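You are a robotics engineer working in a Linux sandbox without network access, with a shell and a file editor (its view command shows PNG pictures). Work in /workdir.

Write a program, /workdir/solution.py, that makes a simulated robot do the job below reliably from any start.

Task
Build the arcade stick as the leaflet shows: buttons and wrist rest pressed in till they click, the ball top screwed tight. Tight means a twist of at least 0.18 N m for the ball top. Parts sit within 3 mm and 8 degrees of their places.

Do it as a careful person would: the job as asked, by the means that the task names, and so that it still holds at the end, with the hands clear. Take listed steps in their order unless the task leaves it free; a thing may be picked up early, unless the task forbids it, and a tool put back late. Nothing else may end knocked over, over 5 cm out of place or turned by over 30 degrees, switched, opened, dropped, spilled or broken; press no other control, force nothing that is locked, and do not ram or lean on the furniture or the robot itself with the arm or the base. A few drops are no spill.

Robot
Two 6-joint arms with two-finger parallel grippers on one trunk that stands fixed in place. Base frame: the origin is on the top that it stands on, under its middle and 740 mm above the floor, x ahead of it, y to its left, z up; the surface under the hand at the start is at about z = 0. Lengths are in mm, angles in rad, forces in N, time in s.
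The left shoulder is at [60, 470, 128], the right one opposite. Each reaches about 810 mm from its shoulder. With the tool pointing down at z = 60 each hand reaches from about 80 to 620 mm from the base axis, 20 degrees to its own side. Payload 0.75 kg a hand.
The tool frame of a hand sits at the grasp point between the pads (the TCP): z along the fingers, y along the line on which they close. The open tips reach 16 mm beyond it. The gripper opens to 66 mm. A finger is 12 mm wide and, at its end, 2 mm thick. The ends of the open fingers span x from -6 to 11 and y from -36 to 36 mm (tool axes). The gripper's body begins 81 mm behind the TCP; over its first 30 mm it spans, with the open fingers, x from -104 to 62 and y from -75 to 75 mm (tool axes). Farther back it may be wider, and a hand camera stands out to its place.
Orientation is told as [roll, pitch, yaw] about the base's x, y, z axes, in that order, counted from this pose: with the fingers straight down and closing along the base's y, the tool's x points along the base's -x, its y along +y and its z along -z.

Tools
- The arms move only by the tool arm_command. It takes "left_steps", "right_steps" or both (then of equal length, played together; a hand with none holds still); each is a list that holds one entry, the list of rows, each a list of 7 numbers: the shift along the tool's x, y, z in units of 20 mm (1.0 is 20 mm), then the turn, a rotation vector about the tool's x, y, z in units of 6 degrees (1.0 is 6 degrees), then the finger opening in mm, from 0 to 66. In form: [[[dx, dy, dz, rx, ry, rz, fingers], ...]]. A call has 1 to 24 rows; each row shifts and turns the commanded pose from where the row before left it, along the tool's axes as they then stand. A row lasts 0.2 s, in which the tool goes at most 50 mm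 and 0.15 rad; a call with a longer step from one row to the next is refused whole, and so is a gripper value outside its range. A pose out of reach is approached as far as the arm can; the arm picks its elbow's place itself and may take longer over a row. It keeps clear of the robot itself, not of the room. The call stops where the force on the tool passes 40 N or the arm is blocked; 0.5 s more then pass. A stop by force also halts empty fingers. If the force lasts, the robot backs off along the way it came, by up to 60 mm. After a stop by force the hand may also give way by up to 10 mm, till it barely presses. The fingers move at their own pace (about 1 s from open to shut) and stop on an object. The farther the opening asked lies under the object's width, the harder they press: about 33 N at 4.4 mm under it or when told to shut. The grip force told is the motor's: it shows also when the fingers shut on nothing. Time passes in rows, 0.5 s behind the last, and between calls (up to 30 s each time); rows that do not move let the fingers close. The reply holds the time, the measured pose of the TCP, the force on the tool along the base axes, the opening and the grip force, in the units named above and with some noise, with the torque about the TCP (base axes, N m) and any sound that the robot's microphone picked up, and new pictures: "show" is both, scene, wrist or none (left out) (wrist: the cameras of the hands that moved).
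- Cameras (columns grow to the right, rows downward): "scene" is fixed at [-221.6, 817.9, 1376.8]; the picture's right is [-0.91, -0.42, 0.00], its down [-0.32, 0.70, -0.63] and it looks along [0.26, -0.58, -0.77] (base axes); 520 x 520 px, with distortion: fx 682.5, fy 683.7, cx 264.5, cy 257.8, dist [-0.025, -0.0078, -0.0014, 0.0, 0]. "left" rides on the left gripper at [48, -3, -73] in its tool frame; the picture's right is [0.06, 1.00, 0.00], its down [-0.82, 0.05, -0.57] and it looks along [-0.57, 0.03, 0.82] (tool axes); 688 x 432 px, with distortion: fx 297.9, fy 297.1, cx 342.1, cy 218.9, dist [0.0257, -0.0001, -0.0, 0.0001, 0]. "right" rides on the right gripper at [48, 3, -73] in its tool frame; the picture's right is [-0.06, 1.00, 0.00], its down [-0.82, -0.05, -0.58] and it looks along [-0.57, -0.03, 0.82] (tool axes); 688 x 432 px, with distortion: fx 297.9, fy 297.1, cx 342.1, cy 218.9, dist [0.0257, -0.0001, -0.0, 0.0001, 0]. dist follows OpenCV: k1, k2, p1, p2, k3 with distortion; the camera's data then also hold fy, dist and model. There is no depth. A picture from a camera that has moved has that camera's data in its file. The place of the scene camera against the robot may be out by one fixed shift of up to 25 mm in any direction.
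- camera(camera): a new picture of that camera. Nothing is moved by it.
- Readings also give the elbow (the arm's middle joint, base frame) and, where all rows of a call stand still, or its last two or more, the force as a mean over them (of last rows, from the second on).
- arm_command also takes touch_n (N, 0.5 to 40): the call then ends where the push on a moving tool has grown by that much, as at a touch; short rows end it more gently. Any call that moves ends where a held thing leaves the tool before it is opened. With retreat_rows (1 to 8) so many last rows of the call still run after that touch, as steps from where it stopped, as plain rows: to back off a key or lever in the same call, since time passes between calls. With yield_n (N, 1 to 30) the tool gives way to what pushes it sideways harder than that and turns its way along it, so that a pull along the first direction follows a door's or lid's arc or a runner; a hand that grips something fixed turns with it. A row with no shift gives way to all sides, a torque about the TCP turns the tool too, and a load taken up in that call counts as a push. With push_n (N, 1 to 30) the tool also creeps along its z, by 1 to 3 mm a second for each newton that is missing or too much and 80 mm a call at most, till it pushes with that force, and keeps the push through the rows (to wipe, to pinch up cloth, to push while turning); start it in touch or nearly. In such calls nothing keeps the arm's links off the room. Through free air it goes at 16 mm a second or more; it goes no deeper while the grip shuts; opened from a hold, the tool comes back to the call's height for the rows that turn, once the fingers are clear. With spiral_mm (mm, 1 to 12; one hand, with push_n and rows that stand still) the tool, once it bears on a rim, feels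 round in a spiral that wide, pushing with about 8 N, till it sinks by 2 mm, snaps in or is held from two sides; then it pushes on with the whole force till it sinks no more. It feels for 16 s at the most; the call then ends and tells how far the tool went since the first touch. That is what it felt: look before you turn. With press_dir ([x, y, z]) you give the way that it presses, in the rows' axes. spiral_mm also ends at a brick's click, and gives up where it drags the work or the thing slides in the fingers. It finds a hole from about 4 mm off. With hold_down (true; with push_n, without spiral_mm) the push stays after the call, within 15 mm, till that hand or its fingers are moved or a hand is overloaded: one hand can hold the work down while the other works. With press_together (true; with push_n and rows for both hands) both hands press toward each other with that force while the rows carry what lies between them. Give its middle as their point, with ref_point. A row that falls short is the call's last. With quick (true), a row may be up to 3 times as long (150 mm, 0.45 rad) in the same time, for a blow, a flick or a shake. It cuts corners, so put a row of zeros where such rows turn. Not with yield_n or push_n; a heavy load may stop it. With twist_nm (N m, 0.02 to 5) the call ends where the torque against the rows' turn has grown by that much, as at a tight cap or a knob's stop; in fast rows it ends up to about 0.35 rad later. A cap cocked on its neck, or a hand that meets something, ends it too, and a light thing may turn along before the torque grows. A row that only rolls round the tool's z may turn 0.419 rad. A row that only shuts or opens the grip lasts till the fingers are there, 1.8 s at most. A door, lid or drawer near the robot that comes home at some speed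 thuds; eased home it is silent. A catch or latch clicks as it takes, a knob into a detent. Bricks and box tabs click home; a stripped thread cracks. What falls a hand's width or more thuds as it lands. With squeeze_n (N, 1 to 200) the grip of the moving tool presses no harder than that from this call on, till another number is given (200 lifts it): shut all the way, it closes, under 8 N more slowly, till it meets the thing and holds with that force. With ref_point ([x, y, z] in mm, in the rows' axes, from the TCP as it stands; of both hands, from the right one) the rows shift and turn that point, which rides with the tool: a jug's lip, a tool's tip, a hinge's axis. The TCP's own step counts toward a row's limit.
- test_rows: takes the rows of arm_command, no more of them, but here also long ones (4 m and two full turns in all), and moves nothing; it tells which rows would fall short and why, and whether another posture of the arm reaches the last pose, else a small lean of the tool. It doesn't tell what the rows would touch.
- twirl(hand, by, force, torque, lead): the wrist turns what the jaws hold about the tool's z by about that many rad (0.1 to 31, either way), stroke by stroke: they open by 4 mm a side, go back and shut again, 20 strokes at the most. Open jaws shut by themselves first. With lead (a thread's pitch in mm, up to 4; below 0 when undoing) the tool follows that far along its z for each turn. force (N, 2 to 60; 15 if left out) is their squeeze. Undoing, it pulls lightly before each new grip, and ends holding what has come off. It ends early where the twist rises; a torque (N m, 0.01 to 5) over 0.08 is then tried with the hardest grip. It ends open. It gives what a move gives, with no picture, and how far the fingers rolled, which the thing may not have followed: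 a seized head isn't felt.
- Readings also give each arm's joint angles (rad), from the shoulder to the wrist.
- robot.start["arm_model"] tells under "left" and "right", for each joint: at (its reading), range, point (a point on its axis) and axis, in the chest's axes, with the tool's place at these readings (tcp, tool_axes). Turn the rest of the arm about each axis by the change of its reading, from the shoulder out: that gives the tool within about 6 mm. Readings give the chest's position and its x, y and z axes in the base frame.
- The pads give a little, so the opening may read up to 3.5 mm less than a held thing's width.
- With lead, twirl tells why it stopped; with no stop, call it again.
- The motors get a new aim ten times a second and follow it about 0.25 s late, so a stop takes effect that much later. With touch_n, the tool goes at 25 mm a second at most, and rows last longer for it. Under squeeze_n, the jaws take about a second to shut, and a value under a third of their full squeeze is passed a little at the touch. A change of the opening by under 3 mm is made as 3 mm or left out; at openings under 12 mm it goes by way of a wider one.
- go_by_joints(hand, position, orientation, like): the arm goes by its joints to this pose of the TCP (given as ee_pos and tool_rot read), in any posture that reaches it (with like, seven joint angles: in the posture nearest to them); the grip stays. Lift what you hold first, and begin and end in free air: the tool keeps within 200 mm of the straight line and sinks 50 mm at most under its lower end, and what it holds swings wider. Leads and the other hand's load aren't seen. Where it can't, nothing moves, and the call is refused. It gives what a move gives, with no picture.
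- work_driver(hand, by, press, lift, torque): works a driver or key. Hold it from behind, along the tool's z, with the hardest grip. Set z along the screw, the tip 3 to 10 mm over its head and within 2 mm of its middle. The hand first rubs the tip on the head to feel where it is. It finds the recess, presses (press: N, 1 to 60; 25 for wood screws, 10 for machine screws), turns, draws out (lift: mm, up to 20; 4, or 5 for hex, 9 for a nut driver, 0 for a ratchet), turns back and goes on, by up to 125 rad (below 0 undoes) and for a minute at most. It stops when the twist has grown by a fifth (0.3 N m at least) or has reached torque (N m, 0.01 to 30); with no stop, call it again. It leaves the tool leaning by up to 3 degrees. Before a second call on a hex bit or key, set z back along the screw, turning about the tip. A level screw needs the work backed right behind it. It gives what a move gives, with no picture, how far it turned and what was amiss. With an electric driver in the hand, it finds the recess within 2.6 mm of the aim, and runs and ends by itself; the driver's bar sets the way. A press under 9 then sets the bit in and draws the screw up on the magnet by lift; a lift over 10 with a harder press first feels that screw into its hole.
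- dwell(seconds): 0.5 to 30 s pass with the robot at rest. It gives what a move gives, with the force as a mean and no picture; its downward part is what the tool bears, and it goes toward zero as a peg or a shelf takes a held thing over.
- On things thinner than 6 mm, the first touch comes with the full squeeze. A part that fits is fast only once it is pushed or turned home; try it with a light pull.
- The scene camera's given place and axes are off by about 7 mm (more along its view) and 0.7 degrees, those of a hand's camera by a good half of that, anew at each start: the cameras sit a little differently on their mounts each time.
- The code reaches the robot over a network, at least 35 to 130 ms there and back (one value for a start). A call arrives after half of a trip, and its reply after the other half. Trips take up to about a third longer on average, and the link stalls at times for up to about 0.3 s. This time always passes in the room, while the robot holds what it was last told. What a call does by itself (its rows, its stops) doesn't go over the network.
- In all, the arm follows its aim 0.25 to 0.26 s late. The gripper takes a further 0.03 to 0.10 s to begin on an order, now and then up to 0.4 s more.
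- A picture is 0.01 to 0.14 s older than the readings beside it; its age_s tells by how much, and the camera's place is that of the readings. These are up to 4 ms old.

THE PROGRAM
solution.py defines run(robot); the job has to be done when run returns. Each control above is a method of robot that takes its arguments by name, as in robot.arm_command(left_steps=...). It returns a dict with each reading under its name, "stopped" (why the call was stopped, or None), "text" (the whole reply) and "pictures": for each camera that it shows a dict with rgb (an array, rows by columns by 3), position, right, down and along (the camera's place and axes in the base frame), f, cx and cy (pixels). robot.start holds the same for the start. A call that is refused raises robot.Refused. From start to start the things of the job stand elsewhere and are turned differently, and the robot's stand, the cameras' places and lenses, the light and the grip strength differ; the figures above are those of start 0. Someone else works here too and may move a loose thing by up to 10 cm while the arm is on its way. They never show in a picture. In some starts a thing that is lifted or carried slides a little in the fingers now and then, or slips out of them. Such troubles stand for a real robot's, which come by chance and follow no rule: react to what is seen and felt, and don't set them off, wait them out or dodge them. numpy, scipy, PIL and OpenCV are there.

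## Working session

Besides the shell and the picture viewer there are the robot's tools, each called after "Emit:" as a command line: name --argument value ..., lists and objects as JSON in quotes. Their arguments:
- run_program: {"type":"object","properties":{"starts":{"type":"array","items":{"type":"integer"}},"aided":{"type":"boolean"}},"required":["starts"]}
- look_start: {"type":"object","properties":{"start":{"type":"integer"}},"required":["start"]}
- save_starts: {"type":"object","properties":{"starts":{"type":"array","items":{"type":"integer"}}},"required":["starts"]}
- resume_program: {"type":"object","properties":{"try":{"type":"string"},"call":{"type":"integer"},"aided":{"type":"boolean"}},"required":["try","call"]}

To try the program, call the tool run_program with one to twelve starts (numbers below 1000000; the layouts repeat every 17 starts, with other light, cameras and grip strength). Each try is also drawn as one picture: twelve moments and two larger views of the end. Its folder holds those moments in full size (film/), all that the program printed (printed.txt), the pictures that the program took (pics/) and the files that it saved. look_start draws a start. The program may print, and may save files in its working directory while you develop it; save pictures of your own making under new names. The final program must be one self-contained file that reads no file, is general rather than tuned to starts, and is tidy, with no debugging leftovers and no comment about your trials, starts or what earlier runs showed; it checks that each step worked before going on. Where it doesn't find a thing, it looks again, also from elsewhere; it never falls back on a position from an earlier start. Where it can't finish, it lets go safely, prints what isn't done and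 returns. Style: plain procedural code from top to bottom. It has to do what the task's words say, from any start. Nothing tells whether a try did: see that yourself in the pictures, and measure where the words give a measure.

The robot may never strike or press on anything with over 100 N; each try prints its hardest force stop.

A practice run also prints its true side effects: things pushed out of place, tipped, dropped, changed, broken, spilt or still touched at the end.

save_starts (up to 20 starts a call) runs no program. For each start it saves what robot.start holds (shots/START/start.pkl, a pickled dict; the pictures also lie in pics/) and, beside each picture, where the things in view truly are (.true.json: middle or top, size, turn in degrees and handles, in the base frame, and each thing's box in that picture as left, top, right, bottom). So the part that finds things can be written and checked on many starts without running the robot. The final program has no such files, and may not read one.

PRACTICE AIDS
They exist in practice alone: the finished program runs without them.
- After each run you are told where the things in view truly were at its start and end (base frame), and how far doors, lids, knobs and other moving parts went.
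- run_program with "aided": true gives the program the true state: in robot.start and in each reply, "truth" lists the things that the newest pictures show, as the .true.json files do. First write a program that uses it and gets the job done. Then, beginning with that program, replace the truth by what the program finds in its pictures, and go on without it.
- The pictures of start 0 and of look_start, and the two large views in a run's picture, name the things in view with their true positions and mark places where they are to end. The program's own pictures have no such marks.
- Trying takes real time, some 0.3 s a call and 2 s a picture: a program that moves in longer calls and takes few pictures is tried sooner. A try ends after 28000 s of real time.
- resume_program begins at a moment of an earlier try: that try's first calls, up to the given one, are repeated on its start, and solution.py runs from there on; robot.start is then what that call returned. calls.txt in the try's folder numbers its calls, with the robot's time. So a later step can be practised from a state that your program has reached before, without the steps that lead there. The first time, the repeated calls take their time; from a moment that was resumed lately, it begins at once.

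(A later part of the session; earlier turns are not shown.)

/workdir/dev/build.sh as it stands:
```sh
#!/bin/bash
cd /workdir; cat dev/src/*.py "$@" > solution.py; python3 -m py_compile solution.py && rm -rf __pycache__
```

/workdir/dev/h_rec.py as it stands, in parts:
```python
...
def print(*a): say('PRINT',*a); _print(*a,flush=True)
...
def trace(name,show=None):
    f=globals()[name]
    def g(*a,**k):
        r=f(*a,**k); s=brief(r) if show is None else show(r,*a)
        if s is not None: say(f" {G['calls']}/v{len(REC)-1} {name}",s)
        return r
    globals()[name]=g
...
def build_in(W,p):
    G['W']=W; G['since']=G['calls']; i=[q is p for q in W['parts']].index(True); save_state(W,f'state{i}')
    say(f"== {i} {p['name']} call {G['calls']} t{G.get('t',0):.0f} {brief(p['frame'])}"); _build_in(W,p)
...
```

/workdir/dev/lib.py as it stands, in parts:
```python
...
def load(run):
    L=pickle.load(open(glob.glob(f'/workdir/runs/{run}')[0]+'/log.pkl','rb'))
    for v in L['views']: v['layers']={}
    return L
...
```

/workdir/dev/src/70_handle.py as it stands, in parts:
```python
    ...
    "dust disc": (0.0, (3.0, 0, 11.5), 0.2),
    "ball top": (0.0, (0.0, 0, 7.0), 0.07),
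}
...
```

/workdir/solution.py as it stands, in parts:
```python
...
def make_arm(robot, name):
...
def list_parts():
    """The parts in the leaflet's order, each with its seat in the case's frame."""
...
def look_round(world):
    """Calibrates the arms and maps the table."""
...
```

View /workdir/pics/m.png

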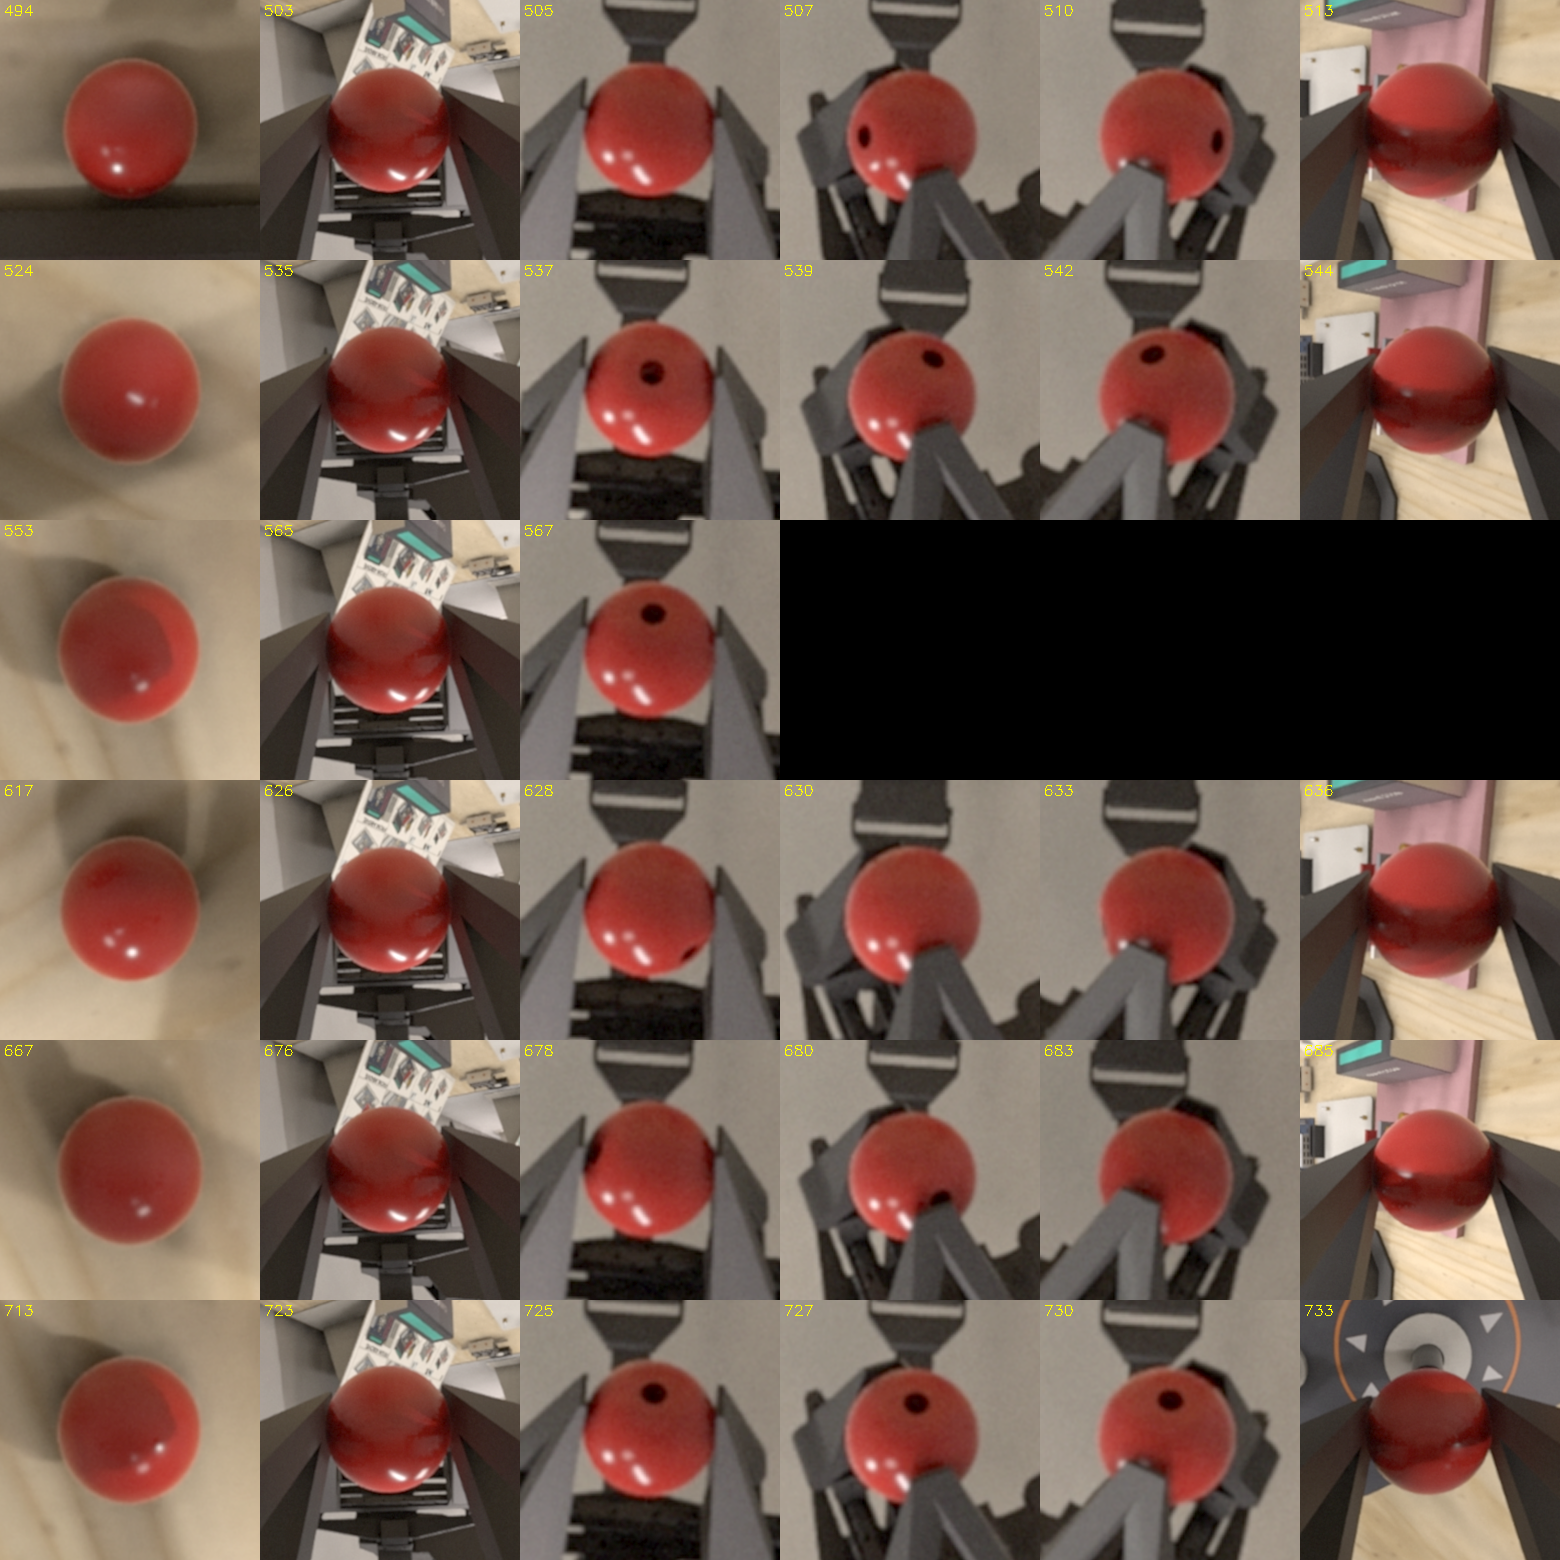

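```bash
cd /workdir && cat > dev/t63.py <<'E'
exec(open('/workdir/dev/lib.py').read())
for f in sorted(glob.glob('runs/0[3-5]*/trace.txt')):
    t=open(f).read()
    if t.count('inspect_ball')<2: continue
    run=f.split('/')[1]
    try: L=load(run)
    except Exception as e: continue
    for v in L['views']:
        if v['by']=='look_closely' and 'parts' in v and all(p['built'] for p in v['parts'][:11]) and v['truth']:
            b=[t for t in v['truth'] if 'ball' in t['name']]; fr=v['parts'][11]['frame']
            if b and fr is not None: print(run,v['n'],v['arm']['name'],'believed',round(np.degrees(np.arccos(np.clip(fr[2,2],-1,1)))),fr[:3,3],'true',b[0]['tilt'],b[0]['centre'],'pitch',round(np.degrees(np.arccos(-v['tool'][2,2]))))
E
python3 dev/t63.py; free -m
```

```text
040_start138 62 right believed 0 [ 438.  -207.2   16. ] true 69 [439.0, -202.0, 17.0] pitch 0
040_start138 68 right believed 25 [138.5 -95.4  18.3] true 60 [145.0, -87.0, 17.0] pitch 26
040_start138 69 right believed 56 [145.5 -88.6  16.1] true 60 [145.0, -87.0, 17.0] pitch 17
040_start138 71 right believed 0 [138.6 -70.8  17.2] true 0 [138.0, -71.0, 16.0] pitch 0
041_start148 56 right believed 0 [ 436.4 -303.5   14.8] true 0 [433.0, -305.0, 16.0] pitch 1
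041_start148 63 right believed 0 [ 401.  -265.1   16.5] true 0 [398.0, -267.0, 16.0] pitch 0
041_start148 70 right believed 0 [ 401.5 -264.    17.5] true 0 [399.0, -265.0, 16.0] pitch 0
041_start151 57 right believed 0 [ 362.2 -413.3   14.7] true 0 [368.0, -411.0, 16.0] pitch 0
041_start151 64 right believed 0 [137.5  23.3  18. ] true 0 [142.0, 23.0, 16.0] pitch 1
042_start163 55 right believed 0 [ 483.2 -283.4   16. ] true 0 [482.0, -288.0, 16.0] pitch 1
042_start163 62 right believed 0 [161.2  23.5  17.3] true 0 [165.0, 23.0, 16.0] pitch 0
047_start179 53 right believed 0 [ 468.3 -311.7   16.4] true 145 [469.0, -312.0, 17.0] pitch 0
047_start179 54 right believed 144 [ 469.  -309.6   16.7] true 145 [469.0, -312.0, 17.0] pitch 26
047_start179 56 right believed 70 [ 353.4 -432.2   18.1] true 52 [359.0, -440.0, 17.0] pitch 34
047_start179 57 right believed 43 [ 359.3 -438.6   17.3] true 52 [359.0, -440.0, 17.0] pitch 43
047_start179 63 right believed 0 [ 402.8 -408.    17.2] true 0 [403.0, -410.0, 16.0] pitch 0
048_start173 222 right believed 0 [ 430.1 -195.3   15.8] true 0 [431.0, -196.0, 16.0] pitch 0
048_start173 236 right believed 0 [ 430.9 -196.9   15.3] true 0 [432.0, -198.0, 16.0] pitch 0
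048_start180 141 right believed 0 [ 484.1 -283.3   16.4] true 0 [482.0, -288.0, 16.0] pitch 1
048_start180 155 right believed 0 [ 483.4 -283.9   16.3] true 0 [482.0, -288.0, 16.0] pitch 0
051_start184 98 right believed 0 [ 234.1 -491.8   16.5] true 0 [242.0, -489.0, 16.0] pitch 0
051_start184 116 right believed 0 [185.8  26.3  15.8] true 0 [186.0, 27.0, 16.0] pitch 0
051_start187 98 right believed 0 [ 340.4 -105.9   15.8] true 0 [341.0, -110.0, 16.0] pitch 0
051_start187 126 right believed 0 [329.2 -47.2  15.5] true 0 [331.0, -51.0, 16.0] pitch 0
051_start192 104 right believed 0 [ 340.1 -473.3   16.9] true 145 [337.0, -478.0, 17.0] pitch 1
051_start192 105 right believed 145 [ 341.1 -472.3   16.5] true 145 [337.0, -478.0, 17.0] pitch 0
051_start192 107 right believed 102 [ 473.8 -431.8   18.8] true 90 [475.0, -439.0, 17.0] pitch 43
051_start192 109 right believed 1 [ 475.5 -432.5   18.2] true 0 [472.0, -440.0, 16.0] pitch 0
051_start192 115 right believed 0 [506.2 -23.6  15.8] true 90 [506.0, -30.0, 17.0] pitch 26
051_start192 126 right believed 0 [ 443.3 -143.1   17.2] true 90 [445.0, -150.0, 17.0] pitch 0
051_start192 132 left believed 61 [184.8  22.2  17. ] true 52 [195.0, 19.0, 17.0] pitch 17
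051_start192 133 right believed 44 [192.2  24.1  16.4] true 52 [195.0, 19.0, 17.0] pitch 0
051_start192 135 right believed 8 [187.   23.5  16.4] true 0 [195.0, 19.0, 16.0] pitch 9
051_start192 141 right believed 0 [186.5  23.4  16.2] true 0 [192.0, 20.0, 16.0] pitch 0
               total        used        free      shared  buff/cache   available
Mem:            3984         520        2120          13        1587        3464
Swap:              0           0           0
```

```bash
cd /workdir && sed -i 's/"ball top": (0.0, (0.0, 0, 7.0), 0.07)/"ball top": (0.0, (1.8, 0, 3.5), 0.07)/' dev/src/70_handle.py && cp dev/h_x.py dev/h_x_rest.py && cat > dev/h_x.py <<'E'
def experiment(robot):
    parts = list_parts()
    W = {"right": make_arm(robot, "right"), "left": make_arm(robot, "left"), "case lost": False, "parts": parts, "rest": parts[8]}
    look_round(W); G['W']=W; G['limit']=600
    for i in (9,11):
        build_in(W,parts[i]); parts[i]["built"], parts[i]["frame"] = True, None
    print('twist',parts[11]['twist'])
E
dev/build.sh dev/h_rec.py dev/h_x.py
```

```text
(no output)
```

Emit:
run_program --starts '[172,175,179,184]' --aided true

```text
start 172: the program ran to its end; ended at 415 s after 235 calls; force stops 0; side effects: none; picture: runs/060_start172/film.png
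truly, at the start (base frame, mm): arcade stick case middle [324.0, -161.0, 44.0], turned -91.0 degrees; lever sleeve middle [193.0, -248.0, 13.0], turned 47.0 degrees; dust disc middle [324.0, -351.0, 28.0], turned -91.0 degrees; arcade button middle [222.0, 73.0, 12.0], turned -41.0 degrees; arcade button middle [148.0, -303.0, 12.0], turned 96.0 degrees; arcade button middle [81.0, -49.0, 12.0], turned -127.0 degrees; arcade button middle [134.0, -150.0, 12.0], turned -141.0 degrees; arcade button middle [150.0, 45.0, 12.0], turned -86.0 degrees; arcade button middle [458.0, -5.0, 12.0], turned 169.0 degrees; menu button middle [300.0, 119.0, 12.0], turned 104.0 degrees; menu button middle [379.0, 67.0, 12.0], turned -59.0 degrees; wrist rest middle [473.0, -162.0, 8.0], turned -95.0 degrees; ball top middle [439.0, -202.0, 17.0], turned -34.0 degrees; solid state drive middle [325.0, 232.0, 54.0], turned -90.0 degrees; peg holder middle [324.0, -351.0, 17.0], turned -91.0 degrees; solid state drive middle [325.0, 275.0, 54.0], turned -90.0 degrees
truly, at the end (base frame, mm): arcade stick case middle [314.0, -165.0, 44.0], turned -87.0 degrees; lever sleeve middle [319.0, -87.0, 63.0], turned 110.0 degrees; dust disc middle [324.0, -351.0, 28.0], turned -91.0 degrees; arcade button middle [222.0, 73.0, 12.0], turned -41.0 degrees; arcade button middle [148.0, -303.0, 12.0], turned 96.0 degrees; arcade button middle [81.0, -49.0, 12.0], turned -127.0 degrees; arcade button middle [134.0, -150.0, 12.0], turned -141.0 degrees; arcade button middle [150.0, 45.0, 12.0], turned -86.0 degrees; arcade button middle [458.0, -5.0, 12.0], turned 169.0 degrees; menu button middle [300.0, 119.0, 12.0], turned 104.0 degrees; menu button middle [379.0, 67.0, 12.0], turned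 -59.0 degrees; wrist rest middle [473.0, -162.0, 8.0], turned -95.0 degrees; ball top middle [319.0, -87.0, 93.0], turned 156.0 degrees; memory bar middle [285.0, 365.0, 31.0], turned -90.0 degrees; thumb nut middle [277.0, 318.0, 29.0], turned -90.0 degrees; thumb nut middle [230.0, 318.0, 29.0], turned -90.0 degrees
twist 0.3873835609550087

start 175: the program ran to its end; ended at 459 s after 243 calls; force stops 0; side effects: none; picture: runs/060_start175/film.png
truly, at the start (base frame, mm): arcade stick case middle [208.0, -194.0, 44.0], turned -170.0 degrees; lever sleeve middle [450.0, -146.0, 13.0], turned 126.0 degrees; dust disc middle [291.0, -387.0, 28.0], turned -93.0 degrees; arcade button middle [206.0, 116.0, 12.0], turned -7.0 degrees; arcade button middle [353.0, 62.0, 12.0], turned -24.0 degrees; arcade button middle [395.0, -206.0, 12.0], turned 156.0 degrees; arcade button middle [464.0, 90.0, 12.0], turned -9.0 degrees; arcade button middle [427.0, 173.0, 12.0], turned 15.0 degrees; arcade button middle [242.0, 21.0, 12.0], turned -110.0 degrees; menu button middle [306.0, 131.0, 12.0], turned -117.0 degrees; menu button middle [347.0, -49.0, 12.0], turned -121.0 degrees; wrist rest middle [487.0, -127.0, 8.0], turned -91.0 degrees; ball top middle [337.0, -478.0, 17.0], turned -13.0 degrees; solid state drive middle [325.0, 232.0, 54.0], turned -90.0 degrees; peg holder middle [291.0, -387.0, 17.0], turned -93.0 degrees; solid state drive middle [325.0, 275.0, 54.0], turned -90.0 degrees
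truly, at the end (base frame, mm): arcade stick case middle [209.0, -199.0, 44.0], turned -172.0 degrees; lever sleeve middle [287.0, -196.0, 63.0], turned 167.0 degrees; dust disc middle [291.0, -387.0, 28.0], turned -93.0 degrees; arcade button middle [206.0, 116.0, 12.0], turned -7.0 degrees; arcade button middle [353.0, 62.0, 12.0], turned -24.0 degrees; arcade button middle [395.0, -206.0, 12.0], turned 156.0 degrees; arcade button middle [464.0, 90.0, 12.0], turned -9.0 degrees; arcade button middle [427.0, 173.0, 12.0], turned 15.0 degrees; arcade button middle [242.0, 21.0, 12.0], turned -110.0 degrees; menu button middle [306.0, 131.0, 12.0], turned -117.0 degrees; menu button middle [347.0, -49.0, 12.0], turned -121.0 degrees; wrist rest middle [487.0, -127.0, 8.0], turned -91.0 degrees; ball top middle [287.0, -196.0, 93.0], turned -154.0 degrees; memory bar middle [285.0, 405.0, 31.0], turned -90.0 degrees; memory bar middle [285.0, 365.0, 31.0], turned -90.0 degrees; peg holder middle [291.0, -387.0, 17.0], turned -93.0 degrees
twist 0.29704062913941487

start 179: the program ran to its end; ended at 549 s after 291 calls; force stops 0; side effects: none; picture: runs/060_start179/film.png
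truly, at the start (base frame, mm): arcade stick case middle [289.0, -146.0, 44.0], turned 86.0 degrees; lever sleeve middle [400.0, -393.0, 13.0], turned 177.0 degrees; dust disc middle [200.0, -343.0, 28.0], turned -94.0 degrees; arcade button middle [225.0, 41.0, 12.0], turned -65.0 degrees; arcade button middle [90.0, 30.0, 12.0], turned 45.0 degrees; arcade button middle [104.0, -156.0, 12.0], turned 25.0 degrees; arcade button middle [178.0, 104.0, 12.0], turned 100.0 degrees; arcade button middle [368.0, 87.0, 12.0], turned 7.0 degrees; arcade button middle [150.0, -59.0, 12.0], turned -86.0 degrees; menu button middle [437.0, 73.0, 12.0], turned -174.0 degrees; menu button middle [441.0, 119.0, 12.0], turned 171.0 degrees; wrist rest middle [451.0, -182.0, 8.0], turned -92.0 degrees; ball top middle [469.0, -312.0, 17.0], turned -105.0 degrees; solid state drive middle [325.0, 232.0, 54.0], turned -90.0 degrees; solid state drive middle [325.0, 275.0, 54.0], turned -90.0 degrees; processor middle [240.0, 255.0, 28.0], turned -90.0 degrees
truly, at the end (base frame, mm): arcade stick case middle [288.0, -146.0, 44.0], turned 86.0 degrees; lever sleeve middle [275.0, -223.0, 63.0], turned -152.0 degrees; dust disc middle [200.0, -343.0, 28.0], turned -94.0 degrees; arcade button middle [225.0, 41.0, 12.0], turned -65.0 degrees; arcade button middle [90.0, 30.0, 12.0], turned 45.0 degrees; arcade button middle [104.0, -156.0, 12.0], turned 25.0 degrees; arcade button middle [178.0, 104.0, 12.0], turned 100.0 degrees; arcade button middle [368.0, 87.0, 12.0], turned 7.0 degrees; arcade button middle [150.0, -59.0, 12.0], turned -86.0 degrees; menu button middle [437.0, 73.0, 12.0], turned -174.0 degrees; menu button middle [441.0, 119.0, 12.0], turned 171.0 degrees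; wrist rest middle [451.0, -182.0, 8.0], turned -92.0 degrees; ball top middle [274.0, -223.0, 93.0], turned -37.0 degrees; peg holder middle [200.0, -343.0, 17.0], turned -94.0 degrees; memory bar middle [285.0, 405.0, 31.0], turned -90.0 degrees; memory bar middle [285.0, 365.0, 31.0], turned -90.0 degrees
twist 0.2766290321793824

start 184: the program ran to its end; ended at 331 s after 184 calls; force stops 0; side effects: none; picture: runs/060_start184/film.png
truly, at the start (base frame, mm): arcade stick case middle [308.0, -219.0, 44.0], turned -92.0 degrees; lever sleeve middle [222.0, -422.0, 13.0], turned -138.0 degrees; dust disc middle [329.0, -412.0, 28.0], turned -93.0 degrees; arcade button middle [273.0, 18.0, 12.0], turned 128.0 degrees; arcade button middle [552.0, 24.0, 12.0], turned -162.0 degrees; arcade button middle [238.0, 80.0, 12.0], turned -148.0 degrees; arcade button middle [119.0, -210.0, 12.0], turned -128.0 degrees; arcade button middle [357.0, -32.0, 12.0], turned 20.0 degrees; arcade button middle [442.0, -95.0, 12.0], turned 147.0 degrees; menu button middle [84.0, -156.0, 12.0], turned 83.0 degrees; menu button middle [310.0, 96.0, 12.0], turned -102.0 degrees; wrist rest middle [467.0, -244.0, 8.0], turned 104.0 degrees; ball top middle [242.0, -489.0, 16.0], turned 15.0 degrees; open computer frame middle [320.0, 545.0, 17.0], turned -90.0 degrees; memory bar middle [285.0, 355.0, 31.0], turned -90.0 degrees; twin-fan graphics card middle [446.0, 268.0, 62.0], turned -90.0 degrees
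truly, at the end (base frame, mm): arcade stick case middle [306.0, -220.0, 44.0], turned -91.0 degrees; lever sleeve middle [316.0, -142.0, 63.0], turned -96.0 degrees; dust disc middle [329.0, -412.0, 28.0], turned -93.0 degrees; arcade button middle [273.0, 18.0, 12.0], turned 128.0 degrees; arcade button middle [552.0, 24.0, 12.0], turned -162.0 degrees; arcade button middle [238.0, 80.0, 12.0], turned -148.0 degrees; arcade button middle [119.0, -210.0, 12.0], turned -128.0 degrees; arcade button middle [357.0, -32.0, 12.0], turned 20.0 degrees; arcade button middle [442.0, -95.0, 12.0], turned 147.0 degrees; menu button middle [84.0, -156.0, 12.0], turned 83.0 degrees; menu button middle [310.0, 96.0, 12.0], turned -102.0 degrees; wrist rest middle [467.0, -244.0, 8.0], turned 104.0 degrees; ball top middle [316.0, -142.0, 93.0], turned 128.0 degrees; memory bar middle [285.0, 355.0, 31.0], turned -90.0 degrees; memory bar middle [285.0, 315.0, 31.0], turned -90.0 degrees; thumb nut middle [277.0, 268.0, 29.0], turned -90.0 degrees
twist 0.28330427135787123
```

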